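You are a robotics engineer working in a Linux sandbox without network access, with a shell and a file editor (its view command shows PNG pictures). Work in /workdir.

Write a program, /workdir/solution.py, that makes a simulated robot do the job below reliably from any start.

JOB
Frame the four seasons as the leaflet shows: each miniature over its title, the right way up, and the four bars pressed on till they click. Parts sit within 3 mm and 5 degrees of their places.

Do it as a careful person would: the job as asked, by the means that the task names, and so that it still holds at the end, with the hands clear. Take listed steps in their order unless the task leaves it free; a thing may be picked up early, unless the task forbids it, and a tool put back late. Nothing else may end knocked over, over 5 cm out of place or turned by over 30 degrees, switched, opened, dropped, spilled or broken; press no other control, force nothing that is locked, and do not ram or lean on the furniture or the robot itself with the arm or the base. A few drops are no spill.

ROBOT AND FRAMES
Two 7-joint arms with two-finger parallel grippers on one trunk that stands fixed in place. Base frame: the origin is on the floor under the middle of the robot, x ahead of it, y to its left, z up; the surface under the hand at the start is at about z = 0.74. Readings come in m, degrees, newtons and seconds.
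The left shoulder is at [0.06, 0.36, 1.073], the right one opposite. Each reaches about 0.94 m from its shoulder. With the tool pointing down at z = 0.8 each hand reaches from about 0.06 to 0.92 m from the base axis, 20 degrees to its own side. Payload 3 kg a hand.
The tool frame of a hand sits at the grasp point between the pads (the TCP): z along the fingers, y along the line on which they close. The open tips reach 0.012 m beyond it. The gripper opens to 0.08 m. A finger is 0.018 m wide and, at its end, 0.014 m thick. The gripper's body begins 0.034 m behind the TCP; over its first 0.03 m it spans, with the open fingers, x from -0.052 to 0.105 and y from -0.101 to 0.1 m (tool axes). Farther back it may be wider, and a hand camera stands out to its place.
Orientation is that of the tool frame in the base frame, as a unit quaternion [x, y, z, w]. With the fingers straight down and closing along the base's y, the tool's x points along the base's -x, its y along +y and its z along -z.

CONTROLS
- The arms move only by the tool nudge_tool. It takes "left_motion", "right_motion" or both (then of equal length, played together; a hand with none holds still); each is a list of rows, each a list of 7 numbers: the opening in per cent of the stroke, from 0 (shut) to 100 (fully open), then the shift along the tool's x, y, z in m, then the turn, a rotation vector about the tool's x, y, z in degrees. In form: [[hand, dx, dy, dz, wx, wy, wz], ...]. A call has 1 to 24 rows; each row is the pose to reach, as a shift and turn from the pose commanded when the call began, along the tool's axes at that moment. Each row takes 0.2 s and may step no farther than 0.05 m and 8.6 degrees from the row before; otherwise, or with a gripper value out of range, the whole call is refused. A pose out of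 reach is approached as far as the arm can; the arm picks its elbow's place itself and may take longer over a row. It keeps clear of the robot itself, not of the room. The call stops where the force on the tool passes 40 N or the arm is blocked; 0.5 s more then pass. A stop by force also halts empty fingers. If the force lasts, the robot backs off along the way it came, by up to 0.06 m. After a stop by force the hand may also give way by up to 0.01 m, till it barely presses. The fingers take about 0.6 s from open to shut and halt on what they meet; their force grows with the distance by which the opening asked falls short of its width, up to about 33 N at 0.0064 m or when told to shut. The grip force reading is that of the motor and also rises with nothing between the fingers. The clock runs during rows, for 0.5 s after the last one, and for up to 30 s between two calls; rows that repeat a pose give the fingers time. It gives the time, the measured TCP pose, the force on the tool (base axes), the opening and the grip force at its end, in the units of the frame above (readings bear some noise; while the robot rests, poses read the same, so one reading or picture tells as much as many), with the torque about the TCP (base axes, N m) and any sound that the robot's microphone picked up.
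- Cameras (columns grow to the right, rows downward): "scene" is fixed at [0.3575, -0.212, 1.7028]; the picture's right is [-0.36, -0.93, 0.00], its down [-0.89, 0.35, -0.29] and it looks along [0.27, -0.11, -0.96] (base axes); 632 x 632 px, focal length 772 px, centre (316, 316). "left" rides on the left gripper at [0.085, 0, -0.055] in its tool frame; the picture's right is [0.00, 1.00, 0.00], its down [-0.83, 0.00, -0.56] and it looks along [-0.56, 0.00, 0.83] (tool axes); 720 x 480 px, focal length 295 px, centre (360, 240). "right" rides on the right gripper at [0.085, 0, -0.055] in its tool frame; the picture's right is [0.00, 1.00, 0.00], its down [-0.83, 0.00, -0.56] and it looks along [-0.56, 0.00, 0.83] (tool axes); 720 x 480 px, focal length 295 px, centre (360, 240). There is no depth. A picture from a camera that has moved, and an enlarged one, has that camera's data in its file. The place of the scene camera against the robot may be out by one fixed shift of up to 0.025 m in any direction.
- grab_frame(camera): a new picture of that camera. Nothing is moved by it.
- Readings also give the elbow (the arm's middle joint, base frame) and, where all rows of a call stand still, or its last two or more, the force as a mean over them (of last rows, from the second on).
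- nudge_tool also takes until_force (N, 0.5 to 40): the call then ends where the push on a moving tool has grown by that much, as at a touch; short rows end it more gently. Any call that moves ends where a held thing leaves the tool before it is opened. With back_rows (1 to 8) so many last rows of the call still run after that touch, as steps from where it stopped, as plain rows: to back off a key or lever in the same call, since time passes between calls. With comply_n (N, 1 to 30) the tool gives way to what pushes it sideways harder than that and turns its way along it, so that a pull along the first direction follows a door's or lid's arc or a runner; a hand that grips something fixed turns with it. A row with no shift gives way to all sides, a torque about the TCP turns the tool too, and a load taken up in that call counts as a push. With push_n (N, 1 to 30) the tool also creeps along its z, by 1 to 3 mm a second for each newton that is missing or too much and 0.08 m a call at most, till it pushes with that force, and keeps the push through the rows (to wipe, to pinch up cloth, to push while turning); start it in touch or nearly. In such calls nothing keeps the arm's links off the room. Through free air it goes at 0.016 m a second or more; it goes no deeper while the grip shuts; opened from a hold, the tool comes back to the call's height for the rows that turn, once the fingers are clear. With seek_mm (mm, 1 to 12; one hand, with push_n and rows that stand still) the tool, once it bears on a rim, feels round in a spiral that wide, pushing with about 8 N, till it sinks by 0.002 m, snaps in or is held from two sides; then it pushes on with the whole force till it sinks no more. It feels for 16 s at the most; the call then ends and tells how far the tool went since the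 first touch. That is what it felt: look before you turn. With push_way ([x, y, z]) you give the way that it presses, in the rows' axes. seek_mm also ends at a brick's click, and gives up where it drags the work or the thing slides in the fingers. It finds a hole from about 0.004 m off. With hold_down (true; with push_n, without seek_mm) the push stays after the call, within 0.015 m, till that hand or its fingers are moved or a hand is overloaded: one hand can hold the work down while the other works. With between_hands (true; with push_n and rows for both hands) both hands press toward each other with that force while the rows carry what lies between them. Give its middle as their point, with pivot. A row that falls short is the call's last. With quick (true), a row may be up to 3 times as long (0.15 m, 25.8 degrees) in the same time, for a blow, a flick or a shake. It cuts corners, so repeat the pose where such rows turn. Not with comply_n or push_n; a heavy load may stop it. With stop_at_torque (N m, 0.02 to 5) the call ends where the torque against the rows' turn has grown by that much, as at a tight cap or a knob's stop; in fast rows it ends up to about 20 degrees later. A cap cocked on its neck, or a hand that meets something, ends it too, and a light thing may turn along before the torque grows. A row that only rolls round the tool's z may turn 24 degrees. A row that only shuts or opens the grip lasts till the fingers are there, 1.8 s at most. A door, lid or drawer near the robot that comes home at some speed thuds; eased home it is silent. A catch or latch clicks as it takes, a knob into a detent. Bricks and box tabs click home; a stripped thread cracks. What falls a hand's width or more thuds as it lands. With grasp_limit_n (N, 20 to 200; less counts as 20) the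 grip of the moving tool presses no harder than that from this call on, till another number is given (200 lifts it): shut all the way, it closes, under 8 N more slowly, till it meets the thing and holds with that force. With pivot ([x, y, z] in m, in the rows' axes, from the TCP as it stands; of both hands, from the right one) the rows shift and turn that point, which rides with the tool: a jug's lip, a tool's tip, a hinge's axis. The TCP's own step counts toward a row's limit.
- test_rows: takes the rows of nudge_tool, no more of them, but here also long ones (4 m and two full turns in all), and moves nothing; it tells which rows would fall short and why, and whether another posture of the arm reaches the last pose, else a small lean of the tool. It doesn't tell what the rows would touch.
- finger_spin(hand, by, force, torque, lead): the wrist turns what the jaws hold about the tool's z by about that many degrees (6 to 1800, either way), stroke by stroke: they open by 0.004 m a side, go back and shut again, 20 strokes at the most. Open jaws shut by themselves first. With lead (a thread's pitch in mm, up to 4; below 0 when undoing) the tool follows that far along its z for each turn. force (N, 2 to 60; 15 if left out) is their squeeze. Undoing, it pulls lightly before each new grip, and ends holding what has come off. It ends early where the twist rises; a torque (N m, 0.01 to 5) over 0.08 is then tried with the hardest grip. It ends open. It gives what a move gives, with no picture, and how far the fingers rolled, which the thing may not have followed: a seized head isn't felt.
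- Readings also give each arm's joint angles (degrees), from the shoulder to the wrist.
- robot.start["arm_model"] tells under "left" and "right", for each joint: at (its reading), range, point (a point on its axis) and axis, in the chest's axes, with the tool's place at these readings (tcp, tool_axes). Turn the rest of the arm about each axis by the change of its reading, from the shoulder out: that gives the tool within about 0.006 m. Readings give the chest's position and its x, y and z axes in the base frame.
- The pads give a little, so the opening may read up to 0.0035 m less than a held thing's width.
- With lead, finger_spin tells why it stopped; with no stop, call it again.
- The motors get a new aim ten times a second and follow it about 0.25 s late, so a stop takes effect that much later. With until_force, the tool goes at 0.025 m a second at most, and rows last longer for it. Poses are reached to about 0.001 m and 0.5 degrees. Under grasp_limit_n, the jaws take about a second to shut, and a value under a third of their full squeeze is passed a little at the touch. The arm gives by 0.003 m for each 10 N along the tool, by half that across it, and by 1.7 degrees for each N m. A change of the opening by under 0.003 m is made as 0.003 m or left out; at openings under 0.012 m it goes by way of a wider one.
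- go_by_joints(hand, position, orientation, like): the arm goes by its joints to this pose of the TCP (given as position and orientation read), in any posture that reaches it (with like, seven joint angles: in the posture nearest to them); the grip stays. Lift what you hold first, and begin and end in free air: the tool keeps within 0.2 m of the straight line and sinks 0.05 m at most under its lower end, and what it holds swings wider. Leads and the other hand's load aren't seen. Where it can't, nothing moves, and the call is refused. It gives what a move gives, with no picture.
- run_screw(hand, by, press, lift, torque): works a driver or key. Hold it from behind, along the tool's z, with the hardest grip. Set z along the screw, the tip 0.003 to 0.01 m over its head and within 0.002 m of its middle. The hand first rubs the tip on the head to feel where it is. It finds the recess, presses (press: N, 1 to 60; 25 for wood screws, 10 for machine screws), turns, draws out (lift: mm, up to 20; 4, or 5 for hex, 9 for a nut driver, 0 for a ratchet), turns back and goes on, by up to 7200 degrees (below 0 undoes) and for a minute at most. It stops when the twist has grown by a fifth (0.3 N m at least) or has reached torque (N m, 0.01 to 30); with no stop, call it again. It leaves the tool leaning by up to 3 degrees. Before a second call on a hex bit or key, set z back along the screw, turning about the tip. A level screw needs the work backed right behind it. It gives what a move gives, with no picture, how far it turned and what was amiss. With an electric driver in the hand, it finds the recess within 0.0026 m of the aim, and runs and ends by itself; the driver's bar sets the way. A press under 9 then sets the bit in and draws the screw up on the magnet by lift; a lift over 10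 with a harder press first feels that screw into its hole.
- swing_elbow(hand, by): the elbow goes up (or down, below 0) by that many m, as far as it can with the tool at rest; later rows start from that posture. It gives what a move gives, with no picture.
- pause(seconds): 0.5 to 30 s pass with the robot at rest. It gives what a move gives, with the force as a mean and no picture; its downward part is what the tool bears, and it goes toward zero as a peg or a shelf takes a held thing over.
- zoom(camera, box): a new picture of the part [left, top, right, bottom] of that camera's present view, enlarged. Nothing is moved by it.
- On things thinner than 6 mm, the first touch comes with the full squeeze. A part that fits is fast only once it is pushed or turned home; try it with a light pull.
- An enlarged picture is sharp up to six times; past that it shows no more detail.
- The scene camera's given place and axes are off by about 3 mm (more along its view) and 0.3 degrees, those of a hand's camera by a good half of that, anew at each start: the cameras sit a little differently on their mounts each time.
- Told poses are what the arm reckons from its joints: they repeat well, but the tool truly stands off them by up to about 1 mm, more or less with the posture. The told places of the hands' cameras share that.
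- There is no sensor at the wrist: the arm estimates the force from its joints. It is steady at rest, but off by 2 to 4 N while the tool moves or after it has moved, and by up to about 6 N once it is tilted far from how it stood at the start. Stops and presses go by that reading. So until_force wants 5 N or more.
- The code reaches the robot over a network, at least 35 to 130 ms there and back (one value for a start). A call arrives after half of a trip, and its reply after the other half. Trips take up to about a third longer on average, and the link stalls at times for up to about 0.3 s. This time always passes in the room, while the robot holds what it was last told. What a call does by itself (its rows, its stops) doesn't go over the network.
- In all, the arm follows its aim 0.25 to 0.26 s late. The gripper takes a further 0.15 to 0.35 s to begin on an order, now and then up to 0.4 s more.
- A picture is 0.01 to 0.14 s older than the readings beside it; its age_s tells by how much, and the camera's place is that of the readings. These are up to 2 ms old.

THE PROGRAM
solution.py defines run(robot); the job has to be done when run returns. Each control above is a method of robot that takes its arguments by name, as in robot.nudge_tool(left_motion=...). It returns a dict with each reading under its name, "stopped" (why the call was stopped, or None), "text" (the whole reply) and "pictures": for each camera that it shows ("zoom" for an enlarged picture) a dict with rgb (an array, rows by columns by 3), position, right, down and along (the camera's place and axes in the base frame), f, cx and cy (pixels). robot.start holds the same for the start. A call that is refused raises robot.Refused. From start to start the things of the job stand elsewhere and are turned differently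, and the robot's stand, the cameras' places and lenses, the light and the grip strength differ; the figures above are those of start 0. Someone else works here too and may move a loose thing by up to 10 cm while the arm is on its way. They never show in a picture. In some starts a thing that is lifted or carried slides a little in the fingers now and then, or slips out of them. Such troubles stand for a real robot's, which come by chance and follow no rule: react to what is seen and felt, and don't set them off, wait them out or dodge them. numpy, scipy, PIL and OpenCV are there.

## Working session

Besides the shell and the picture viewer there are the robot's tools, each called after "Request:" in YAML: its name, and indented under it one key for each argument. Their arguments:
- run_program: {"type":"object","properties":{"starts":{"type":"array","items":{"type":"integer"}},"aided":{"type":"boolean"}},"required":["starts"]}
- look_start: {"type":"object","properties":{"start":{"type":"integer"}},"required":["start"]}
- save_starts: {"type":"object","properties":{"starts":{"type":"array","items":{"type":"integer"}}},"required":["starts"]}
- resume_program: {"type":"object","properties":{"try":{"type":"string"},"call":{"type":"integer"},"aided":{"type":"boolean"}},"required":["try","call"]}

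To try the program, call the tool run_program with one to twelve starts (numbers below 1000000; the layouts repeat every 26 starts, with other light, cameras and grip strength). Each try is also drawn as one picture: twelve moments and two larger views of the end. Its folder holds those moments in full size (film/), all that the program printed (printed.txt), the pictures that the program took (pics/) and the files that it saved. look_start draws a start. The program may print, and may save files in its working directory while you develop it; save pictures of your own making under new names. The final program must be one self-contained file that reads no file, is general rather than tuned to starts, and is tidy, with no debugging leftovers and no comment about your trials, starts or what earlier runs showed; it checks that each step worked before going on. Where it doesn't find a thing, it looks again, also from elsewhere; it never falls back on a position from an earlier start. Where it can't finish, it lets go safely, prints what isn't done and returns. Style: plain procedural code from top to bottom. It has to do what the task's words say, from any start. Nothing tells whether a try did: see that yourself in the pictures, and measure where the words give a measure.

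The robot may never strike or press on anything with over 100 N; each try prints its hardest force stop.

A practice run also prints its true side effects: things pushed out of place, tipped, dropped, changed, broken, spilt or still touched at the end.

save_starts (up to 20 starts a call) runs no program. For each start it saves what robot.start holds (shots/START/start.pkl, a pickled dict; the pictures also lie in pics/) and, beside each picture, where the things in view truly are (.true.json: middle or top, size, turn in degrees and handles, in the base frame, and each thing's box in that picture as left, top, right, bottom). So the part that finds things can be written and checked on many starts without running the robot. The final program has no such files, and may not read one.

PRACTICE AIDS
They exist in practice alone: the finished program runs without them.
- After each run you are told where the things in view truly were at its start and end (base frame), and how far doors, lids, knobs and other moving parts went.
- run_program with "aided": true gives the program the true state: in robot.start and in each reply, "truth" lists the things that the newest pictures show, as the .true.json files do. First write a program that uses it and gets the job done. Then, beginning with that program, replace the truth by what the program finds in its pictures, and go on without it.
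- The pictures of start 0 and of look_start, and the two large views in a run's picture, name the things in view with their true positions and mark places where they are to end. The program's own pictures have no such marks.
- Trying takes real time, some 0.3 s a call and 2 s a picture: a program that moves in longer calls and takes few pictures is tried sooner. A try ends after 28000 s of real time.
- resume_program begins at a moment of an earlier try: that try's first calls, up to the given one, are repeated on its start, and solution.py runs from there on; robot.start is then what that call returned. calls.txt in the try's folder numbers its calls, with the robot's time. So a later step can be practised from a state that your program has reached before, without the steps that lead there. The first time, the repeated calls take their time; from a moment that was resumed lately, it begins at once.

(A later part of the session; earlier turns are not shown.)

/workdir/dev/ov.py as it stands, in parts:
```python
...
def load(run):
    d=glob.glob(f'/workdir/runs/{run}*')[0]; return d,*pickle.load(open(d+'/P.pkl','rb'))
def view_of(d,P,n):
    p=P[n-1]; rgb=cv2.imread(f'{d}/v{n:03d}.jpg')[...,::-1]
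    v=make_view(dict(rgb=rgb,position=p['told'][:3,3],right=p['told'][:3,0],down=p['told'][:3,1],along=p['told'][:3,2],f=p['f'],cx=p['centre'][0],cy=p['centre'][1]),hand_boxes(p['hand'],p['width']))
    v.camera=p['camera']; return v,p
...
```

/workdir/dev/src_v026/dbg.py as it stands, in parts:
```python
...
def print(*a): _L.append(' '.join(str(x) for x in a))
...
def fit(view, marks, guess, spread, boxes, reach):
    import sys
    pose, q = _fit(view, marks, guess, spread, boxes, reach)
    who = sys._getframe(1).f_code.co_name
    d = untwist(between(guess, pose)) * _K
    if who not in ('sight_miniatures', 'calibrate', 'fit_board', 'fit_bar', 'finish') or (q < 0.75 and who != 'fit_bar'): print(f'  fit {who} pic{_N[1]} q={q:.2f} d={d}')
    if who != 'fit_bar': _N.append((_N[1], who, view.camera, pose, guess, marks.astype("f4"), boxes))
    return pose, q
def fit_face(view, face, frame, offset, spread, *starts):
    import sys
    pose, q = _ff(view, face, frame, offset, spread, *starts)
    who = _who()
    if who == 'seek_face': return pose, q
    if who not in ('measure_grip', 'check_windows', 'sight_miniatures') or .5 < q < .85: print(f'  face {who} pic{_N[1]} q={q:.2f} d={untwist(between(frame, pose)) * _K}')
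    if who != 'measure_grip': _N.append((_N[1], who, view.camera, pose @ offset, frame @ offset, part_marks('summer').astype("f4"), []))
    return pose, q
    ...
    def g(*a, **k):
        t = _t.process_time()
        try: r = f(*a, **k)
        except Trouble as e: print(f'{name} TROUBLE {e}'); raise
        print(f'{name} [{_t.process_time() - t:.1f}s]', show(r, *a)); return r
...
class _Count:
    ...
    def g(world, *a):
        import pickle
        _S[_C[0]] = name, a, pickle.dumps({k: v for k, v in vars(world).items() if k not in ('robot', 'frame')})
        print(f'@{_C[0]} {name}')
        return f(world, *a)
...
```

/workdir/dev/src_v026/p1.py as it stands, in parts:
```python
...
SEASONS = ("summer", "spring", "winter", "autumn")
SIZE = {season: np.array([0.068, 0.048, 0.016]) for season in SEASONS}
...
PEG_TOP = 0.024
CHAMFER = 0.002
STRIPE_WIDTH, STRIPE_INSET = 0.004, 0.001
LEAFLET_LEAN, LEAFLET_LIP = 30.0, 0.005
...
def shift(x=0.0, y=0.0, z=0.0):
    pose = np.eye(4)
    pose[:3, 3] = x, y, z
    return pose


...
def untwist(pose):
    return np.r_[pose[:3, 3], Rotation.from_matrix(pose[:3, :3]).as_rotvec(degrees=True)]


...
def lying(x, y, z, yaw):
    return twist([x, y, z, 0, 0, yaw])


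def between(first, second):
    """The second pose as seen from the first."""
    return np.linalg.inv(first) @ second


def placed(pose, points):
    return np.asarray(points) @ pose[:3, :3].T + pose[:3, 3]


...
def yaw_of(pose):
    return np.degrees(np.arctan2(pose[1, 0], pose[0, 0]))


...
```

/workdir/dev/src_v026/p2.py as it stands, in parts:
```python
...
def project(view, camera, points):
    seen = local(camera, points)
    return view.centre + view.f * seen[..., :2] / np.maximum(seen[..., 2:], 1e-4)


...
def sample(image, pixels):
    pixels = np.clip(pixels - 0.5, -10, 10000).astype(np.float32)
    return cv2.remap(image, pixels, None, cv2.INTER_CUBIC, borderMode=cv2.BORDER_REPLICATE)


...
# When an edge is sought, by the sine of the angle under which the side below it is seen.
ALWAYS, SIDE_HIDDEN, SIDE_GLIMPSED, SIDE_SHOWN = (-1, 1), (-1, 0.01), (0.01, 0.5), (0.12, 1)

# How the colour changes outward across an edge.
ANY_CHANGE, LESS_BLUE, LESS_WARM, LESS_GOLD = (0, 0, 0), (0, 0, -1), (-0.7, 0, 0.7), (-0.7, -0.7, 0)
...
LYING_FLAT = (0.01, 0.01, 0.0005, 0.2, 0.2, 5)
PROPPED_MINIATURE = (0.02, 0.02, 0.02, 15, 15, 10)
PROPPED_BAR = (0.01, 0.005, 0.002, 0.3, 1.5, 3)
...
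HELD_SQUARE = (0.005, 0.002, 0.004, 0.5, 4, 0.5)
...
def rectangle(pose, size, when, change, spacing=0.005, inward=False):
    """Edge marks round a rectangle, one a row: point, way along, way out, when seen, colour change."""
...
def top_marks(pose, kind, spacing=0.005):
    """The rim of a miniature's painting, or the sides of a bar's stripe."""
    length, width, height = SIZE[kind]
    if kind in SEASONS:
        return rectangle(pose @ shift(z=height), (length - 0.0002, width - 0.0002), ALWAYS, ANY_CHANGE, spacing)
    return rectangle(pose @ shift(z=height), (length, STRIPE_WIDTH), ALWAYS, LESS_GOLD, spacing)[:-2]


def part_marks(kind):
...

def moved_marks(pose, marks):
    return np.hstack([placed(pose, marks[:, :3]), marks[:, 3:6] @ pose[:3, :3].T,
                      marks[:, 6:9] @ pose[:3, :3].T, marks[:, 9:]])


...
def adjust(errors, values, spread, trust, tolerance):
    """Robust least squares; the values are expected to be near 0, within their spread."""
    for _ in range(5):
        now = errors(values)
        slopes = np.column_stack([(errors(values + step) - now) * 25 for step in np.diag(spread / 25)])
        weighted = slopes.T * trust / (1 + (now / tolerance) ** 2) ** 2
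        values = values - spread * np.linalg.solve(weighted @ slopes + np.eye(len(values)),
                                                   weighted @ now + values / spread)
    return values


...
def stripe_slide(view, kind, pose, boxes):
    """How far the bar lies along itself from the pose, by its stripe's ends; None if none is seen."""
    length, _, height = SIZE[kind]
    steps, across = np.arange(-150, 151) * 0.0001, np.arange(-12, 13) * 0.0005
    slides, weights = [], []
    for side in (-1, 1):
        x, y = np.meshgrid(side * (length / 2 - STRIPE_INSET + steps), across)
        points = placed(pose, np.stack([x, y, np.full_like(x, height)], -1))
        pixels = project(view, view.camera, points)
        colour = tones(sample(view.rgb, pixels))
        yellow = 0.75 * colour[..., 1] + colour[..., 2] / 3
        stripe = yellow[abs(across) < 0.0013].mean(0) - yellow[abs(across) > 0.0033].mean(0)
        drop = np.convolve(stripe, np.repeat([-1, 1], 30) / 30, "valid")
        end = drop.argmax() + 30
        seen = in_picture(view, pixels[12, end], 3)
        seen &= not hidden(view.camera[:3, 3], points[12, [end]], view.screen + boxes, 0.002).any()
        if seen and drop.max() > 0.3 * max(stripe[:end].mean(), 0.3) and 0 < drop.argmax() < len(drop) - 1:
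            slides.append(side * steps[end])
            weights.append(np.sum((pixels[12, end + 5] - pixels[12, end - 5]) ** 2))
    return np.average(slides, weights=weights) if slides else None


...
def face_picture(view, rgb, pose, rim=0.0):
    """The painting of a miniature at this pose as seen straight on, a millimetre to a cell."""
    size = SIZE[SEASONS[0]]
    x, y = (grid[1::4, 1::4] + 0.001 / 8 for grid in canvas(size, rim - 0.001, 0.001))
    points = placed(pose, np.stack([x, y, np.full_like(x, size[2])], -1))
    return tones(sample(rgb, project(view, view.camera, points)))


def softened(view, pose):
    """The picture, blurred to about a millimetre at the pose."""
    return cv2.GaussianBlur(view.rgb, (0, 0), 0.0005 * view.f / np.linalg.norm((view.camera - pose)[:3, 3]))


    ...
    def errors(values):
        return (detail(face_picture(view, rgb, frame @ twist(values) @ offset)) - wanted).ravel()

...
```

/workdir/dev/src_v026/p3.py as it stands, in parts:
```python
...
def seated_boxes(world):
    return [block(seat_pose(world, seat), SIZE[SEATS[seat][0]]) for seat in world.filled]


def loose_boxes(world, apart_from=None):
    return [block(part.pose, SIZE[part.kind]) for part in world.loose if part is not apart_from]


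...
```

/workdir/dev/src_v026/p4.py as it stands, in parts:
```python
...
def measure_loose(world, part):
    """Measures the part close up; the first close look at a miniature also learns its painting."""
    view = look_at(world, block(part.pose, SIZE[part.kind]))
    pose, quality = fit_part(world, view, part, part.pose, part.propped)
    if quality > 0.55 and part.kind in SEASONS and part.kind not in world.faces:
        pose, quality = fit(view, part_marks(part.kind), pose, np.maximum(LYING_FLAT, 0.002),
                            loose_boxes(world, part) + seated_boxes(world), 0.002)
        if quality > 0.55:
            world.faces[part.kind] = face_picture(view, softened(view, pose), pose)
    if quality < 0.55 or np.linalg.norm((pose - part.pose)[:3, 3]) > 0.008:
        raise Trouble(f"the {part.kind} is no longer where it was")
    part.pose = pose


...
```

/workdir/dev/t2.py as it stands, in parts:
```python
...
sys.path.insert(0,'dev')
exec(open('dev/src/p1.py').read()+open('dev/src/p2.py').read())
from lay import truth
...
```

View /workdir/dev/a.png

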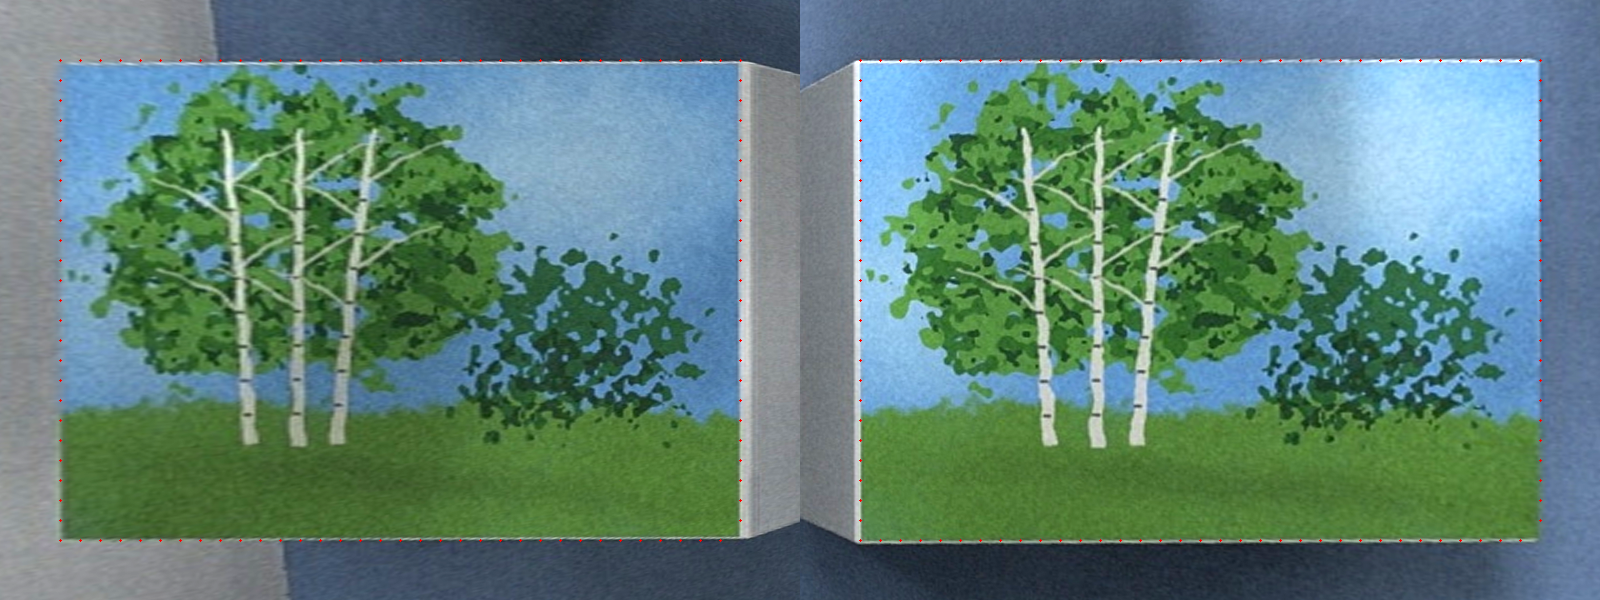

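```bash
cd /workdir; for s in 2 3 5 6 7 9 11 13; do echo "== $s"; grep -E "^pick.*(summer|spring|winter|autumn)|LOW|SEATED|fit measure_loose" runs/027_start$s/log.txt | awk '/SEATED/{n++} {if(n<4|| (n==4 && /SEATED/)) print}' | sed 's/pick.*\] \([a-z]*\) w.*grip/\1/; s/  */ /g; s/ fit measure_loose pic/L/' | awk '{printf "%s ", substr($0,1,($1=="SEATED")?45:($1=="LOW")?26:($1~/^L/)?46:28); if($1=="SEATED") print ""}' | cut -c1-260; done
```

```text
== 2
L9 q=0.98 d=[-0.45 -5.7 -3.13 0.06 0.08 -0.1 ] summer [-0.14 0.09 -0.5 0.09 summer [-0.62 0.03 -0.28 -0.  LOW [ 0.76 -0.16 -0.13 -0 SEATED [ 0.47 0.39 -0.67 1.17 0.11 0.56] 
L22 q=1.00 d=[-2.19 -0.22 2.31 -0.06 0.1 -0.41 spring [-0.41 -0.07 -0.23 -0  LOW [-0.16 0.28 0.49 0.11 SEATED [-0.23 -0.81 0.35 -0.74 0.4 -0.17] 
L31 q=0.96 d=[-2.74 0.41 3.01 0.21 0.18 0.34] winter [-0.88 -0.01 0.17 0.0  LOW [-0.75 0.01 3.39 0.1   LOW [ 0.97 -0.5 -0.94 0.1 SEATED [ 0.75 -0.09 -1.02 -0.26 -0.27 0.15] 
L43 q=0.98 d=[-1.81 -0.31 -1.99 -0.11 0.09 -0. autumn [-0.35 0.06 2.04 -0.0  LOW [ 0.34 -0. 0.83 0.19  SEATED [-2.35 -0.03 -1.6 -0.14 1.09 -0.33] 
== 3
pick TROUBLE the summer is n L11 q=0.95 d=[-1.88 -0.53 -0.88 -0.14 -0.11 0. summer [ 0.8 -0.15 -0.72 0.0 summer [ 0.6 0.03 -0.96 0.17  LOW [ 0. 0.11 2.7 -0.01 -  LOW [-0.25 -0.14 2.73 -0.  LOW [-0.26 -0.05 0.1 0.12 SEATED [ 2.63 0.1 -2.4 0.94 -1.71 0.21] 
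pick TROUBLE the fingers met pick TROUBLE the summer is n pick TROUBLE the summer is n pick TROUBLE the summer is n pick TROUBLE the fingers met pick TROUBLE the summer is n pick TROUBLE the summer is n 
== 5
L9 q=1.00 d=[-1.63 -0.7 -1.13 -0.16 -0.15 0.36 summer [ 1.2 -0.02 -0.45 0.3 summer [-0.17 -0.12 0.24 -0.  LOW [-0.37 -0.06 0.7 0.2  SEATED [ 0.42 -0.05 0.8 -0.03 -0.86 0.06] 
L22 q=1.00 d=[-0.2 -2.19 -2.03 -0.66 0.1 -0.24 spring [-0.3 -0.09 0.34 -0.2 spring [ 0.35 -0.39 -0.85 -0  LOW [-0.51 0.45 0.76 -0.4 SEATED [-1.42 0.25 -1.54 1.22 0.89 -0.35] 
L35 q=1.00 d=[-0.55 -0.19 -1.18 -0.12 -0.1 0.4 winter [ 0.09 0.04 -0.32 0.0 winter [ 0.6 0.03 -1.03 -0.0  LOW [ 0.66 0.29 1.38 0.04 SEATED [-0.07 0.12 0.27 -0.02 -0.53 -0.11] 
L48 q=1.00 d=[-1.26 -0.16 -1.1 -0.1 -0.21 -0.4 autumn [ 0.56 -0.02 -0.59 0.  LOW [-0.01 -0.49 0.99 -0. SEATED [-1.7 -0.19 -1.12 0.14 0.5 -0.01] 
== 6
L9 q=0.93 d=[-0.44 -2.78 -2.76 -0.52 0.1 0.07] summer [-0.4 -0.19 -0.77 -0.  LOW [ 0.77 0.14 0.44 -0.0 SEATED [ 0.56 -0.49 -0.63 -0.9 -0.06 -0.05] 
L18 q=0.99 d=[-0.32 -2.91 -1.83 -0.54 -0.09 0. spring [-2.42 0.15 0.04 -0.3 spring [ 0.37 -0.83 -0.88 0.  LOW [ 0.22 0.89 1.08 0.28 SEATED [-0.69 1.58 -0.2 2.19 0.07 -0.19] 
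L31 q=1.00 d=[-0.05 -0.34 0.06 0.15 -0.11 -0.8 winter [-2.17 0.22 1.22 0.1   LOW [-0.08 1.45 -0.93 -0. SEATED [ 0.25 -0.77 0.3 -0.88 -0.23 -0.19] 
L40 q=0.95 d=[-1.76 -0.44 -1.65 -0.11 -0.04 -0 autumn [ 0.99 -0.17 -0.16 0.  LOW [ 0.04 0.08 0.59 -0.1 SEATED [-0.55 -0.01 -0.11 -0.19 0.02 0.2 ] 
== 7
L8 q=0.96 d=[-0.33 -1.23 0.53 -0.64 0.1 0. ] summer [-0.42 -0.21 0.24 0.0 summer [ 0.15 -0.29 -0.2 0.0  LOW [-0.7 0.38 0.3 0.03 0 SEATED [-1.3 0.6 -0.73 0.87 0.17 0.13] 
L21 q=0.94 d=[-2.4 0.17 -1.88 -0.28 0.46 0. ] spring [ 0.48 -0.2 -0.02 -0. spring [-0.63 -0.2 0.18 -0.1  LOW [-0.42 -0.12 -0.07 -0 SEATED [-0.23 -0.29 0.31 -0.34 -0.05 0.3 ] 
L34 q=0.96 d=[-0.22 -0.66 -1.26 -0.17 0.04 0.1 winter [-0.95 -0.26 0.7 0.12 winter [-0.44 -0.23 0.81 0.1  LOW [ 0.43 -0.13 2.26 0.0 SEATED [ 1.29 -0.12 -0.98 -0.15 -0.37 0.25] 
L47 q=1.00 d=[-1.61 -0.28 -1.4 -0.12 -0.36 -0. autumn [ 0.14 -0.2 0.07 -0.   LOW [-0.27 -0.4 0.51 0.07 SEATED [-0.91 -0.48 -0.44 0.1 -0.15 -0.18] 
== 9
L9 q=1.00 d=[-0.25 -0.84 0.79 0. 0.07 0.23] summer [ 8.03 0.02 2.92 -0.5 summer [ 0.25 -0.25 -0.1 -0.  LOW [ 0.41 0.29 0.9 -0.08 SEATED [ 0.27 0.11 0.48 -0.3 0.43 -0.25] 
pick TROUBLE the spring is n L24 q=0.88 d=[-2.97 -1.08 1.72 -0.41 -0.03 0.0 spring [-1.83 -0.21 0.13 -0. spring [ 0.26 -0.17 -0.03 -0 spring [-0.32 -0.16 0.63 0.  spring [ 0.23 -0.13 -0.28 0.  LOW [-0.1 -0.32 0.25 -0.1 SEATED [ 0.65 -0.09 1.14 0.73 -0.61 -0.05
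L45 q=0.90 d=[ 0.57 -0.6 -0.37 0.09 0.26 -0.56 winter [-0.48 -0.23 0.34 -0.  LOW [-0.77 0.31 2.68 -0.1  LOW [-0.28 0.17 2.86 -0.   LOW [-0.73 0.17 3.28 -0.2  LOW [0.51 0.63 2.07 0.14  SEATED [ 0.14 -0.52 0.32 -0.53 0.84 -0.45] 
L63 q=1.00 d=[-0.59 -0.16 -0.79 -0.06 -0.31 -0 autumn [ 0.52 -0.1 -0.33 0.2  LOW [ 0.06 0.38 0.67 0.14 SEATED [-1.57 0.37 -1.02 0.31 0.56 0.11] 
== 11
L9 q=0.96 d=[-0.32 -2.39 -2.54 -0.5 0.16 0.28] summer [-0.64 -0.09 -0.45 0.  LOW [-0.02 0.18 0.36 0.21 SEATED [ 0.1 -0.35 -0.34 -0.56 -0.18 0.27] 
L18 q=0.95 d=[-0.98 0.02 1.12 -0.23 0.07 0.12] spring [-0.49 -0.13 -0.49 -0 spring [ 0.99 -0.1 -0.94 -0.  LOW [-0.58 0.57 0.65 -0.1 SEATED [-1.83 0.39 -0.86 0.39 0.8 0.08] 
L31 q=0.94 d=[-1.13 -0.51 -0.87 0.12 -0.32 0.3 winter [-0.66 -0. 0.73 -0.27  LOW [ 0.04 -0.05 0.51 -0. SEATED [ 0.18 -0.04 0.2 0.01 -0.63 -0.29] 
L40 q=0.99 d=[-0.68 -0.2 -0.73 -0.1 -0.39 -0.1 autumn [-0.02 -0.07 0.08 -0.  LOW [-0.38 0.49 0.41 -0.1 SEATED [-1.63 0.43 -0.72 -0.21 0.19 -0.18] 
== 13
L9 q=0.94 d=[-0.3 -2.16 1.55 -0.71 -0.16 -0.55 summer [-0.12 -0.01 -0.01 -0  LOW [ 0.4 0.34 0.21 -0.36 SEATED [ 0.43 -0.06 -0.25 -0.89 -0.27 -0.44] 
L18 q=1.00 d=[ 0.35 -2.39 -1.62 -0.42 0.15 -0. spring [-1.86 -0.31 1.24 0.4 spring [ 0.88 -0.66 -0.21 0.  LOW [-0.34 0.34 0.68 -0.2 SEATED [-1.81 0.69 -1.07 1.45 0.74 -0.33] 
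L31 q=0.95 d=[-2.2 -0.2 -2.67 0.01 -0.1 -0.21] winter [-0.4 -0.15 0.83 -0.0  LOW [ 0.49 0.19 0.6 0.01  SEATED [-0.25 0.19 -0.25 0.19 -0.38 0.05] 
L40 q=1.00 d=[-2.07 -0.26 -1.98 -0.09 0.05 -0. autumn [-0.35 -0.12 0.23 -0.  LOW [0.12 0.33 0.37 0.08  SEATED [-0.14 0.02 -0.05 -0.34 -0.15 0.32] 
```

```bash
cd /workdir; cat > dev/t17.py <<'E'
import sys; ARGS=sys.argv[1:]; sys.argv=['x']; exec(open('/workdir/dev/ov.py').read().split("if __name__")[0])
def cases(runs):
    for run in runs:
        d,P,F=load(run); got={}
        for a,b in zip(F,F[1:]):
            if a[0]==b[0] and a[1]==b[1]=='measure_loose':
                p=P[a[0]-1]; kind=min(p['loose'],key=lambda l:np.linalg.norm((l[1]-b[3])[:3,3]))[0]
                got[kind]=dict(run=run,d=d,P=P,kind=kind,n=a[0],rough=a[3],guess=a[4],pose=b[3])
        for i,f in enumerate(F):
            if f[1]=='finish' and len(f[5])==len(part_marks('summer')):
                k=SEASONS[len(P[f[0]-1]['filled'])]
                if k in got and 'fin' not in got[k]:
                    got[k]['fin']=f[0]; got[k]['home']=f[4]
                    got[k]['grip']=[g for g in F[:i] if g[1]=='grip'][-2:]
        yield from (g for g in got.values() if 'fin' in g)
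RUNS=[f'027_start{s}' for s in (2,3,5,6,7,9,11,13)]
if __name__=='__main__':
    C=list(cases(RUNS)); print(len(C))
    rows=[]
    for c in [C[i] for i in (0,1,2,3,9,10,11,12)]:
        v,p=view_of(c['d'],c['P'],c['n']); tiles=[]
        for sx,sy in ((-1,1),(1,1),(-1,-1),(1,-1)):
            x,y=np.meshgrid(sx*.034+np.arange(-.004,.004,.00004),sy*.024+np.arange(.004,-.004,-.00004))
            im=sample(v.rgb,project(v,v.camera,placed(c['pose'],np.stack([x,y,np.full_like(x,.016)],-1))))[...,::-1].clip(0,255).astype('u1').copy()
            im=cv2.convertScaleAbs(im,alpha=1.4); im[100,::6]=(0,0,255); im[::6,100]=(0,0,255); tiles.append(im[:200,:200])
        rows.append(np.vstack([np.hstack(tiles[:2]),np.hstack(tiles[2:])]))
    cv2.imwrite('/workdir/dev/a.png',np.vstack([np.hstack(rows[:4]),np.hstack(rows[4:])]))
E
python dev/t17.py
```

```text
29
```

View /workdir/dev/a.png

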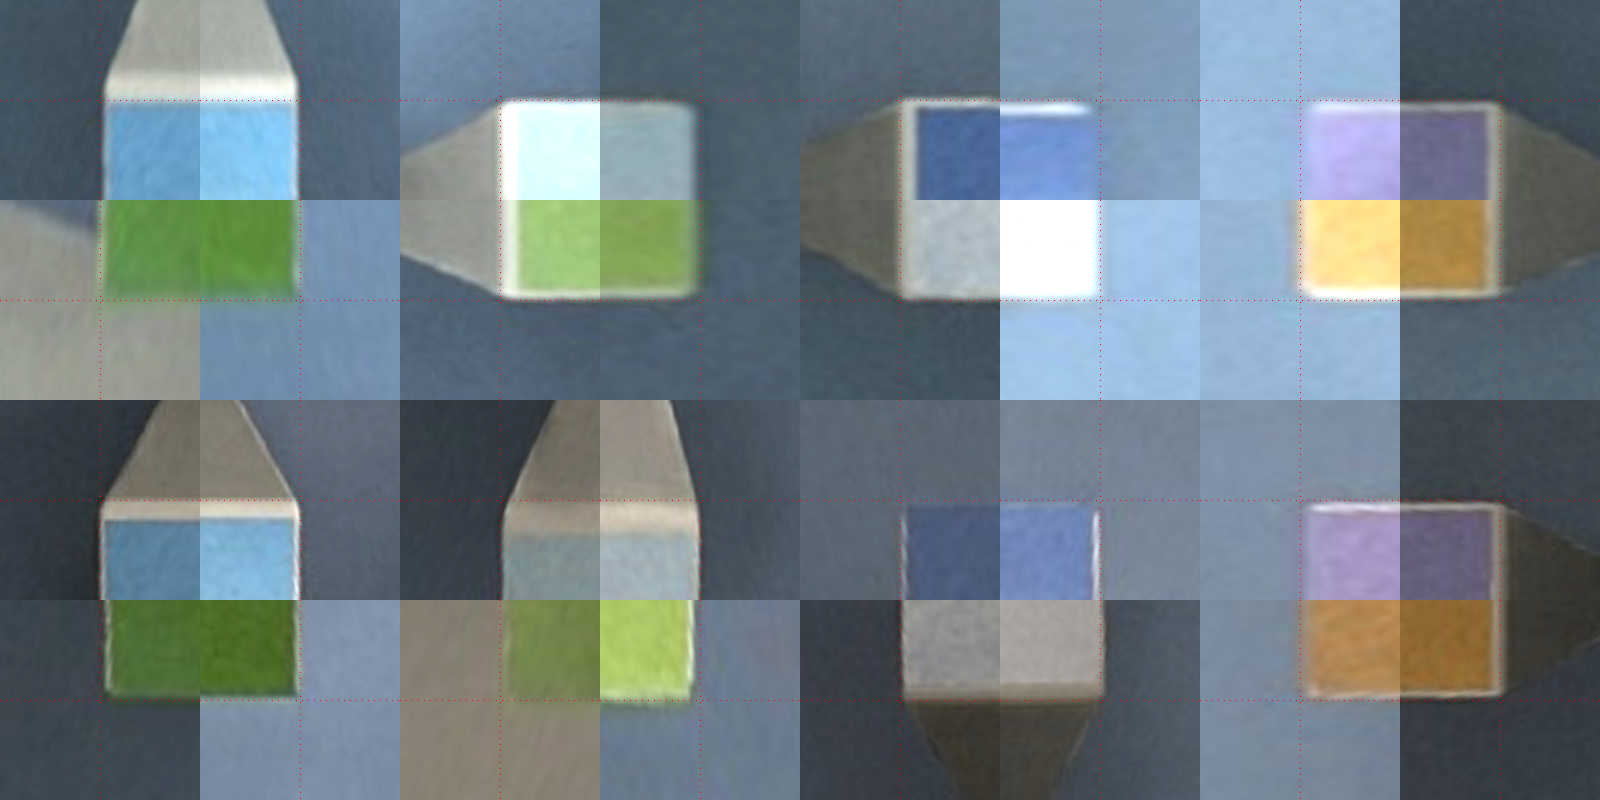

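```bash
cd /workdir; cat > dev/t18.py <<'E'
exec(open('/workdir/dev/t17.py').read().split("if __name__=='__main__':\n    C=")[0])
C=list(cases(RUNS))
for c in C:
    c['v'],c['p']=view_of(c['d'],c['P'],c['n']); c['vf'],_=view_of(c['d'],c['P'],c['fin']); c['vg'],c['pg']=view_of(c['d'],c['P'],c['grip'][-1][0])
    c['flat']=lying(*c['rough'][:2,3],c['p']['table'],yaw_of(c['rough']))
S=SIZE['summer']
def marks(ch,base,inner=False):
    m=[rectangle(shift(z=S[2]-ch),S,(-.65,1),LESS_GOLD,.002),rectangle(shift(z=S[2]),S-2*ch,(-1,-.65),ANY_CHANGE,.002)]
    if base: m.append(rectangle(shift(z=CHAMFER),S,SIDE_SHOWN,ANY_CHANGE))
    return np.vstack(m)
def evaluate(name,learn):
    E=[];G=[];Q=[]
    for c in C:
        pose,q=learn(c); Q.append(q); face=face_picture(c['v'],softened(c['v'],pose),pose)
        p,_=fit_face(c['vf'],face,c['home'],np.eye(4),PROPPED_MINIATURE); E.append(untwist(between(c['home'],p))*(1e3,1e3,1e3,1,1,1))
        hand=c['pg']['hand']; grip=between(hand,c['grip'][-1][3]); f,_=fit_face(c['vg'],face,hand,grip,HELD_SQUARE)
        G.append(untwist(between(c['home'],f@grip))*(1e3,1e3,1e3,1,1,1))
    E=np.array(E);G=np.array(G)
    print(name,'q',np.min(Q).round(2),np.mean(Q).round(2),'\n  fin mean',E.mean(0),'sd',E.std(0),'max',abs(E).max(0),'\n  low mean',G.mean(0),'sd',G.std(0))
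    return E,G
if __name__=='__main__':
    evaluate('old',lambda c:(c['pose'],1))
    for ch,base,sp in ((.0004,1,.2),(.0004,0,.2),(.0004,0,1),(.0006,0,1),(.0004,1,1)):
        evaluate(f'ch {ch} base {base} tilt {sp}',lambda c:fit(c['v'],marks(ch,base),c['rough'],(.01,.01,.003,sp,sp,5),[],.002))
E
python dev/t18.py
```

```text
old q 1 1.0 
  fin mean [-0.42  0.03 -0.49  0.12  0.08 -0.03] sd [1.1  0.46 0.77 0.74 0.63 0.25] max [2.6  1.57 2.4  2.22 1.62 0.53] 
  low mean [ 0.16  0.22  0.56 -0.02 -0.14  0.03] sd [0.5  0.44 0.7  0.16 0.22 0.19]
ch 0.0004 base 1 tilt 0.2 q 0.9 0.99 
  fin mean [-0.43 -0.03 -0.33  0.1   0.2  -0.01] sd [1.11 0.4  0.81 0.75 0.66 0.26] max [2.74 1.08 1.77 2.35 1.67 0.47] 
  low mean [ 0.16  0.15  0.69 -0.03 -0.06  0.04] sd [0.52 0.39 0.6  0.19 0.21 0.18]
ch 0.0004 base 0 tilt 0.2 q 0.95 1.0 
  fin mean [-0.42 -0.03 -0.32  0.11  0.19 -0.01] sd [1.1  0.39 0.81 0.75 0.65 0.26] max [2.72 1.   1.77 2.26 1.66 0.51] 
  low mean [ 0.18  0.16  0.72 -0.02 -0.08  0.04] sd [0.52 0.38 0.6  0.18 0.22 0.19]
ch 0.0004 base 0 tilt 1 q 0.95 1.0 
  fin mean [-0.37 -0.04 -0.36  0.08  0.16  0.  ] sd [1.19 0.39 0.88 0.76 0.69 0.26] max [2.71 0.99 2.21 2.25 1.67 0.52] 
  low mean [ 0.18  0.16  0.72 -0.04 -0.07  0.04] sd [0.52 0.38 0.6  0.18 0.22 0.19]
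ch 0.0006 base 0 tilt 1 q 0.95 1.0 
  fin mean [-0.48 -0.07 -0.2   0.08  0.22 -0.02] sd [1.08 0.39 0.8  0.81 0.68 0.26] max [2.73 0.82 1.69 2.43 1.72 0.52] 
  low mean [ 0.27  0.13  0.83 -0.03 -0.11  0.05] sd [0.6  0.42 0.65 0.19 0.23 0.19]
ch 0.0004 base 1 tilt 1 q 0.92 0.99 
  fin mean [-0.38 -0.04 -0.38  0.07  0.17  0.  ] sd [1.2  0.4  0.88 0.77 0.7  0.26] max [2.73 1.08 2.23 2.36 1.7  0.46] 
  low mean [ 0.15  0.16  0.7  -0.03 -0.06  0.04] sd [0.52 0.39 0.61 0.2  0.22 0.18]
```

```bash
cd /workdir; cat > dev/t19.py <<'E'
exec(open('/workdir/dev/t18.py').read().split("if __name__=='__main__':\n    ev")[0])
def adjust(errors, values, spread, trust, tolerance):
    for _ in range(5):
        now = errors(values)
        slopes = np.column_stack([(errors(values + step) - errors(values - step)) * 25 for step in np.diag(spread / 50)])
        weighted = slopes.T * trust / (1 + (now / tolerance) ** 2) ** 2
        values = values - spread * np.linalg.solve(weighted @ slopes + np.eye(len(values)), weighted @ now + values / spread)
    return values
if __name__=='__main__':
    evaluate('old',lambda c:(c['pose'],1))
    for ch,base,sp in ((.0004,1,.2),(.0004,0,1),(.0003,0,1)):
        E,G=evaluate(f'ch {ch} base {base} tilt {sp}',lambda c:fit(c['v'],marks(ch,base),c['rough'],(.01,.01,.003,sp,sp,5),[],.002))
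    print(np.c_[E,G][:14])
E
python dev/t19.py
```

```text
old q 1 1.0 
  fin mean [-0.04  0.04  0.01  0.01 -0.18  0.02] sd [0.51 0.32 0.45 0.29 0.34 0.19] max [1.08 1.02 1.24 0.57 0.77 0.41] 
  low mean [-0.07  0.21  0.43 -0.02 -0.04  0.01] sd [0.62 0.41 0.77 0.17 0.22 0.19]
ch 0.0004 base 1 tilt 0.2 q 0.9 0.99 
  fin mean [ 0.05 -0.03  0.25 -0.02 -0.14  0.05] sd [0.57 0.28 0.51 0.31 0.37 0.19] max [1.69 0.63 1.49 1.11 0.87 0.34] 
  low mean [-0.06  0.15  0.54 -0.01  0.03  0.02] sd [0.64 0.37 0.7  0.18 0.23 0.19]
ch 0.0004 base 0 tilt 1 q 0.95 1.0 
  fin mean [ 0.07 -0.03  0.26 -0.05 -0.14  0.05] sd [0.59 0.28 0.54 0.29 0.39 0.19] max [1.78 0.66 1.6  1.12 0.95 0.35] 
  low mean [-0.06  0.15  0.54 -0.02  0.03  0.03] sd [0.63 0.37 0.7  0.16 0.22 0.2 ]
ch 0.0003 base 0 tilt 1 q 0.95 1.0 
  fin mean [ 0.04 -0.01  0.17 -0.04 -0.12  0.05] sd [0.59 0.28 0.55 0.25 0.4  0.2 ] max [1.77 0.64 1.5  0.87 1.03 0.36] 
  low mean [-0.12  0.17  0.5  -0.02  0.05  0.03] sd [0.66 0.37 0.72 0.16 0.24 0.2 ]
[[-0.87  0.22  0.69 -0.12  0.88  0.2  -0.49 -0.01  0.43 -0.03  0.41  0.27]
 [-0.02 -0.51  0.38  0.21  0.24 -0.01 -0.1   0.22  0.42  0.06 -0.03 -0.03]
 [ 0.23 -0.04 -0.51 -0.32  0.34  0.11  1.11 -0.1  -0.58  0.13 -0.27  0.21]
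 [-0.56  0.05  0.18  0.08 -0.35 -0.24 -0.45  0.17  0.66 -0.01 -0.01 -0.29]
 [-0.55 -0.36  0.77 -0.06  0.3   0.28  0.04 -0.13  0.18  0.14 -0.33  0.27]
 [-0.19 -0.05  0.12 -0.    0.09  0.05 -0.22 -0.09  0.44  0.08  0.14  0.04]
 [ 0.63 -0.22  0.44  0.25 -0.4  -0.01 -0.74  0.35  0.32 -0.47  0.01 -0.24]
 [-0.38  0.14  0.05 -0.08 -0.43 -0.22 -2.31  0.22 -0.57  0.08  0.68  0.01]
 [-0.47 -0.19 -0.04  0.18  0.17  0.07 -0.31 -0.17  0.69 -0.14  0.42  0.12]
 [ 0.65  0.14  0.07 -0.14 -0.25  0.11  1.    0.22  0.39  0.09 -0.06  0.1 ]
 [ 0.9   0.48  1.44 -0.09 -0.91  0.29 -0.41  0.68  0.6   0.13 -0.13  0.07]
 [ 0.14 -0.16 -0.15 -0.87  0.09  0.08  0.15  1.41 -0.77 -0.2  -0.02  0.11]
 [-0.25  0.11  0.22  0.17 -0.27  0.23 -0.12  0.28  0.71 -0.07 -0.09  0.23]
 [ 0.12  0.11  0.75  0.11 -0.58  0.18  0.37  0.53  1.05  0.07 -0.37 -0.33]]
```

```bash
cd /workdir; cat > dev/t20.py <<'E'
exec(open('/workdir/dev/t19.py').read().split("if __name__=='__main__':\n    ev")[0])
def consistency(name,learn):
    for c in C: c['L']=learn(c)[0]; c['face']=face_picture(c['v'],softened(c['v'],c['L']),c['L'])
    R=[]
    for c in C:
        ref=[o for o in C if o['kind']==c['kind']][0]
        if ref is c: continue
        p,q=fit_face(c['v'],ref['face'],c['L'],np.eye(4),PROPPED_MINIATURE)
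        if q>.85: R.append([SEASONS.index(c['kind']),*untwist(between(c['L'],p))*(1e3,1e3,1e3,1,1,1)])
    R=np.array(R)
    for k in range(4): R[R[:,0]==k,1:]-=R[R[:,0]==k,1:].mean(0)
    print(name,len(R),'sd',R[:,1:].std(0),'max',abs(R[:,1:]).max(0))
consistency('old',lambda c:(c['pose'],1))
for ch,base,sp in ((.0004,1,.2),(.0004,0,1),(.0003,0,1),(.0005,0,1)):
    consistency(f'ch {ch} base {base} tilt {sp}',lambda c:fit(c['v'],marks(ch,base),c['rough'],(.01,.01,.003,sp,sp,5),[],.002))
E
python dev/t20.py
```

```text
old 25 sd [0.42 0.12 0.31 0.55 0.18 0.1 ] max [1.2  0.34 0.83 2.19 0.46 0.24]
ch 0.0004 base 1 tilt 0.2 25 sd [0.29 0.13 0.19 0.23 0.21 0.06] max [0.89 0.37 0.45 0.78 0.67 0.15]
ch 0.0004 base 0 tilt 1 25 sd [0.29 0.11 0.2  0.2  0.22 0.05] max [0.9  0.28 0.48 0.49 0.75 0.11]
ch 0.0003 base 0 tilt 1 25 sd [0.2  0.08 0.16 0.17 0.19 0.05] max [0.54 0.19 0.4  0.34 0.53 0.12]
ch 0.0005 base 0 tilt 1 25 sd [0.33 0.18 0.21 0.25 0.2  0.05] max [0.95 0.39 0.46 0.99 0.65 0.11]
```

```bash
cd /workdir; python - <<'E'
p='dev/src/p1.py'; s=open(p).read()
s=s.replace("CHAMFER = 0.002\n","CHAMFER, BEVEL = 0.002, 0.0003\n")
open(p,'w').write(s)
p='dev/src/p2.py'; s=open(p).read()
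s=s.replace("""        slopes = np.column_stack([(errors(values + step) - now) * 25 for step in np.diag(spread / 25)])
""","""        slopes = 25 * np.column_stack([errors(values + step) - errors(values - step) for step in np.diag(spread / 50)])
""")
s=s.replace("(length - 0.0002, width - 0.0002), ALWAYS","SIZE[kind] - 2 * BEVEL, ALWAYS")
s=s.replace("""    length, width, height = SIZE[kind]
    if kind in SEASONS:
        return rectangle(pose @ shift(z=height), SIZE""","""    length, _, height = SIZE[kind]
    if kind in SEASONS:
        return rectangle(pose @ shift(z=height), SIZE""")
s=s.replace("""ALWAYS, SIDE_HIDDEN, SIDE_GLIMPSED, SIDE_SHOWN = (-1, 1), (-1, 0.01), (0.01, 0.5), (0.12, 1)
""","""ALWAYS, SIDE_HIDDEN, SIDE_GLIMPSED, SIDE_SHOWN = (-1, 1), (-1, 0.01), (0.01, 0.5), (0.12, 1)
BEVEL_HIDDEN, BEVEL_SHOWN = (-1, -0.65), (-0.65, 1)
""")
s=s.replace('''def moved_marks(pose, marks):''','''def bevel_marks(kind):
    """A miniature's outline as it shows from close by, where its pale bevel stands out."""
    size = SIZE[kind]
    return np.vstack([rectangle(shift(z=size[2] - BEVEL), size, BEVEL_SHOWN, LESS_GOLD, 0.002),
                      rectangle(shift(z=size[2]), size - 2 * BEVEL, BEVEL_HIDDEN, ANY_CHANGE, 0.002)])


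def moved_marks(pose, marks):''')
s=s.replace("PROPPED_MINIATURE = (0.02","NEARLY_FLAT = (0.01, 0.01, 0.003, 1, 1, 5)\nPROPPED_MINIATURE = (0.02")
open(p,'w').write(s)
p='dev/src/p4.py'; s=open(p).read()
s=s.replace("""        pose, quality = fit(view, part_marks(part.kind), pose, np.maximum(LYING_FLAT, 0.002),
                            loose_boxes(world, part) + seated_boxes(world), 0.002)
""","""        boxes = loose_boxes(world, part) + seated_boxes(world)
        pose, quality = fit(view, bevel_marks(part.kind), pose, NEARLY_FLAT, boxes, 0.002)
""")
open(p,'w').write(s)
E
grep -n -B12 -A12 "would not go" runs/027_start7/log.txt | grep -vE "tuck" | cut -c1-170 | head -60; grep -n -B8 -A4 "no way" runs/027_start11/log.txt | grep -v tuck | cut -c1-250
```

```text
178-  grip short bar pic92 edge q=0.98 w=0.017 d=[-1.34 -0.01 -0.4  -0.23  6.55  0.06]
179-  LOW [ 0.79 -0.66 14.65 -0.55 -6.45 -0.08]
180-  grip short bar pic94 edge q=1.00 w=0.017 d=[ 0.08 -0.    0.06  0.11  0.12 -0.04]
181-  ERR [ 1.97 -0.02 -0.46  0.06 -0.13  0.11]
182-  t=641.8 row 11 (right hand): the force on the tool changed by as much as [] F=[0.7, 0.3, 0.8] w=0.017
183-  grip short bar pic95 edge q=0.98 w=0.017 d=[ 1.1  -0.01 -0.2  -0.09 -5.96 -0.08]
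184-  LOW [-1.19  0.76 14.46 -0.01  6.33  0.11]
185-  grip short bar pic97 edge q=1.00 w=0.017 d=[-0.16 -0.02 -0.09 -0.04 -0.08  0.02]
186-  ERR [-0.97 -0.62 -0.5   0.2  -0.23  0.1 ]
187-  t=649.3 row 10 (right hand): the force on the tool changed by as much as [] F=[-0.1, -0.9, 0.7] w=0.017
188-  grip short bar pic98 edge q=0.97 w=0.017 d=[ 0.94  0.01 -0.15 -0.08 -5.62 -0.01]
189-  LOW [-2.48  0.3  14.82 -0.22  6.18  0.18]
190:Looking again: the short bar would not go into its seat.
191-  grip short bar pic99 edge q=0.98 w=0.017 d=[ 0.1  -0.    0.08  0.07 -0.08  0.03]
192-@363 survey
193-  bar triangulate pic101 q=0.92 d=[ 0.    0.06  0.02 -0.   -0.01 -0.01]
194-inspect [1.5s] short bar found True sure True propped False (0.727,-0.329,0.7399,67) tilt 0.0 pic101
195-survey [4.3s] board (0.593,-0.259,0.7399,157) wall -0.580 foot 0.937 front 0.346 clutter 3682 sho(0.727,-0.329,0.7399,67)
196-next_move [0.0s] seat 6 short bar [180.   0.   0.] place None
197-  bar measure_loose pic102 q=0.98 d=[ 0.91  0.39  0.71  0.02 -0.1   0.05]
198-  grip short bar pic103 edge q=0.97 w=0.017 d=[ 0.26 -0.16  1.62  0.02 -0.41 -0.05]
199-pick [0.2s] short bar w=0.017 stance [ 0.73 -0.33  0.78 66.94  0.13 -0.17] grip [ 0.26 -0.16  1.62  0.02 -0.41 -0.05]
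200-@378 insert
201-  grip short bar pic105 edge q=1.00 w=0.017 d=[-0.1   0.02 -0.3   0.05  0.02 -0.  ]
202-  ERR [-2.14 -0.84  2.48  0.14 -0.18 -0.05]
154-  grip short bar pic78 edge q=0.96 w=0.0171 d=[-0.03  0.04 -0.85  0.26  1.07  0.15]
155-  LOW [-0.28  0.4   1.37 -0.11  0.85 -0.02]
156-  bar finish pic79 q=0.88 d=[ 0.25  0.24  1.01 -0.01  0.43 -0.27]
157-SEATED [ 0.25  0.24  1.01 -0.01  0.43 -0.27]
158-  t=550.0 row 22 (right hand): the force on the tool changed by as much as ['heard: snap'] F=[-0.1, -1.4, 3.6] w=0.0
159-  PRESS True [1.35 0.5  0.42]
160-@290 survey
161-survey [3.0s] board (0.671,-0.185,0.7396,-87) wall -0.534 foot 0.899 front 0.342 clutter 3040 sho(0.896,-0.331,0.7396,92)
162:next_move TROUBLE there is no way to take hold of the short bar
163:Looking again: there is no way to take hold of the short bar.
164-@297 survey
165-  bar triangulate pic82 q=0.89 d=[-0.41 -0.03 -0.04  0.   -0.01 -0.03]
166-inspect [1.5s] short bar found True sure True propped False (0.728,0.037,0.7396,-17) tilt 0.0 pic82
167-survey [4.8s] board (0.671,-0.185,0.7396,-87) wall -0.534 foot 0.899 front 0.342 clutter 1705 sho(0.728,0.037,0.7396,-17)
```

```bash
cd /workdir; for s in 2 5 6 7 9 11 13; do echo "== $s"; awk '/next_move.*short bar.*None/{on=1} on&&/ERR|LOW|SEATED/{print}' runs/027_start$s/log.txt | grep -B1 -E "LOW" | grep -v "^--" | sed 's/  */ /g' | paste - - | cut -c1-130; done; python dev/ov.py 027_start7 93 94 95 96
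```

```text
== 2
 ERR [ 1.2 -0.55 2.15 -0.29 -0.29 -0.08]	 LOW [-1.49 -0.94 15.04 -0.03 6.12 0.04]
 ERR [-0.76 0.79 -0.84 0.03 0.11 -0.3 ]	 LOW [-2.01 -0.45 15.41 -0.17 6.49 0.31]
 ERR [-0.91 0.46 -1.14 0.09 -0.29 0.12]	 LOW [ 0.81 -0.07 0.43 0.31 -0.76 0.07]
 ERR [ 0.34 0.13 -0.16 0.58 -0.13 -0.03]	 LOW [-1.96 -0.3 15.06 0.19 6.32 0.5 ]
 ERR [-0.61 0.29 -0.11 -0.06 -0.21 -0.26]	 LOW [ 0.38 -0.12 0.72 0.15 -0.58 -0.07]
== 5
 ERR [ 0.71 -0.29 2.58 -0. -0.48 -0.24]	 LOW [-0.18 0.28 1.43 -0.1 0.06 -0.15]
 ERR [ 1.4 -0.56 2.6 0.4 -0.11 -0.52]	 LOW [ 0.39 0.26 1.43 -0.22 -0.23 -0.02]
== 6
 ERR [-0.12 0.55 -0.24 0.15 0.28 0.05]	 LOW [ 0.68 -0.77 1.06 -0.6 0.14 0.14]
 ERR [ 0.04 0.33 0.12 -0.28 -0.16 -0.26]	 LOW [-2.15 -0.34 15.32 0.03 6.59 0.37]
 ERR [-0.91 0.16 -0.54 -0.49 0.09 -0.09]	 LOW [-0.04 -0.4 1.17 -0.58 -0.08 -0.06]
== 7
 ERR [-0.16 0.06 -0.32 0.43 0.1 -0.22]	 LOW [-0.47 -0.14 0.78 -0.15 0.46 -0.2 ]
 ERR [-0.04 0.23 0.14 0.21 -0.13 0.02]	 LOW [ 1.43 0.68 15.29 -0.21 -6. -0.1 ]
 ERR [ 0.94 -0.21 -0.89 0.12 -0.33 -0.02]	 LOW [ 0.79 -0.66 14.65 -0.55 -6.45 -0.08]
 ERR [ 1.97 -0.02 -0.46 0.06 -0.13 0.11]	 LOW [-1.19 0.76 14.46 -0.01 6.33 0.11]
 ERR [-0.97 -0.62 -0.5 0.2 -0.23 0.1 ]	 LOW [-2.48 0.3 14.82 -0.22 6.18 0.18]
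 ERR [ 0.17 0.33 0.29 0.18 -0.32 -0.03]	 LOW [ 1.66 -0.37 14.97 -0.32 -6.04 0.68]
 ERR [ 0.69 0.54 -0.07 -0.03 -0.02 -0.11]	 LOW [-0.09 0.01 0.45 -0.04 0.35 -0.13]
== 9
 ERR [ 1.88 -0.52 2.71 0.47 0.04 -0.43]	 LOW [-1.54 -0.9 15.62 -0.01 6.35 -0.12]
 ERR [-0.85 0.32 -1. 0.33 0.07 0.25]	 LOW [-1.91 0.5 15.37 0.18 6.39 0.24]
 ERR [-0.72 0.38 -0.59 -0.29 0.43 -0.18]	 LOW [ 0.32 0.06 0.99 -0.13 -0.26 -0.19]
 ERR [ 0.18 0.47 0.42 0.23 -0.03 -0.07]	 LOW [-1.29 -0.35 15.4 0.23 5.92 0.31]
 ERR [-1.27 0.08 -1.01 0.28 0.36 -0.32]	 LOW [ 0.28 -0.11 0.8 -0.22 0.23 -0.17]
== 11
 ERR [ 0.86 0.35 2.68 -0.03 -0.28 -0.29]	 LOW [-0.28 0.4 1.37 -0.11 0.85 -0.02]
 ERR [-0.21 0.77 1.7 -0.01 -0.39 -0.36]	 LOW [ 0.34 -0.24 1.44 -0.44 -0.19 0.25]
== 13
 ERR [ 1.2 0.5 2.86 -0.42 -0.02 -0.04]	 LOW [ 1.46 0. 15.45 -0.15 -5.43 -0.27]
 ERR [ 0.38 0.2 -1.34 0.33 -0.13 0.03]	 LOW [ 2.27 0.08 15.89 -0.36 -5.41 -0.02]
 ERR [ 0.03 -0.3 -1.7 -0.22 -0.43 -0.21]	 LOW [ 2.88 0.41 16.52 -0.19 -5.77 -0.4 ]
 ERR [-0.61 -0.31 -1.43 0.23 0.02 0.5 ]	 LOW [-0.27 0.13 0.62 -0.03 1.93 0.12]
 ERR [ 0.3 0.37 2.52 0.25 -0.28 -0.36]	 LOW [ 0.73 -0.31 1.62 -0.53 0.99 0.09]
```

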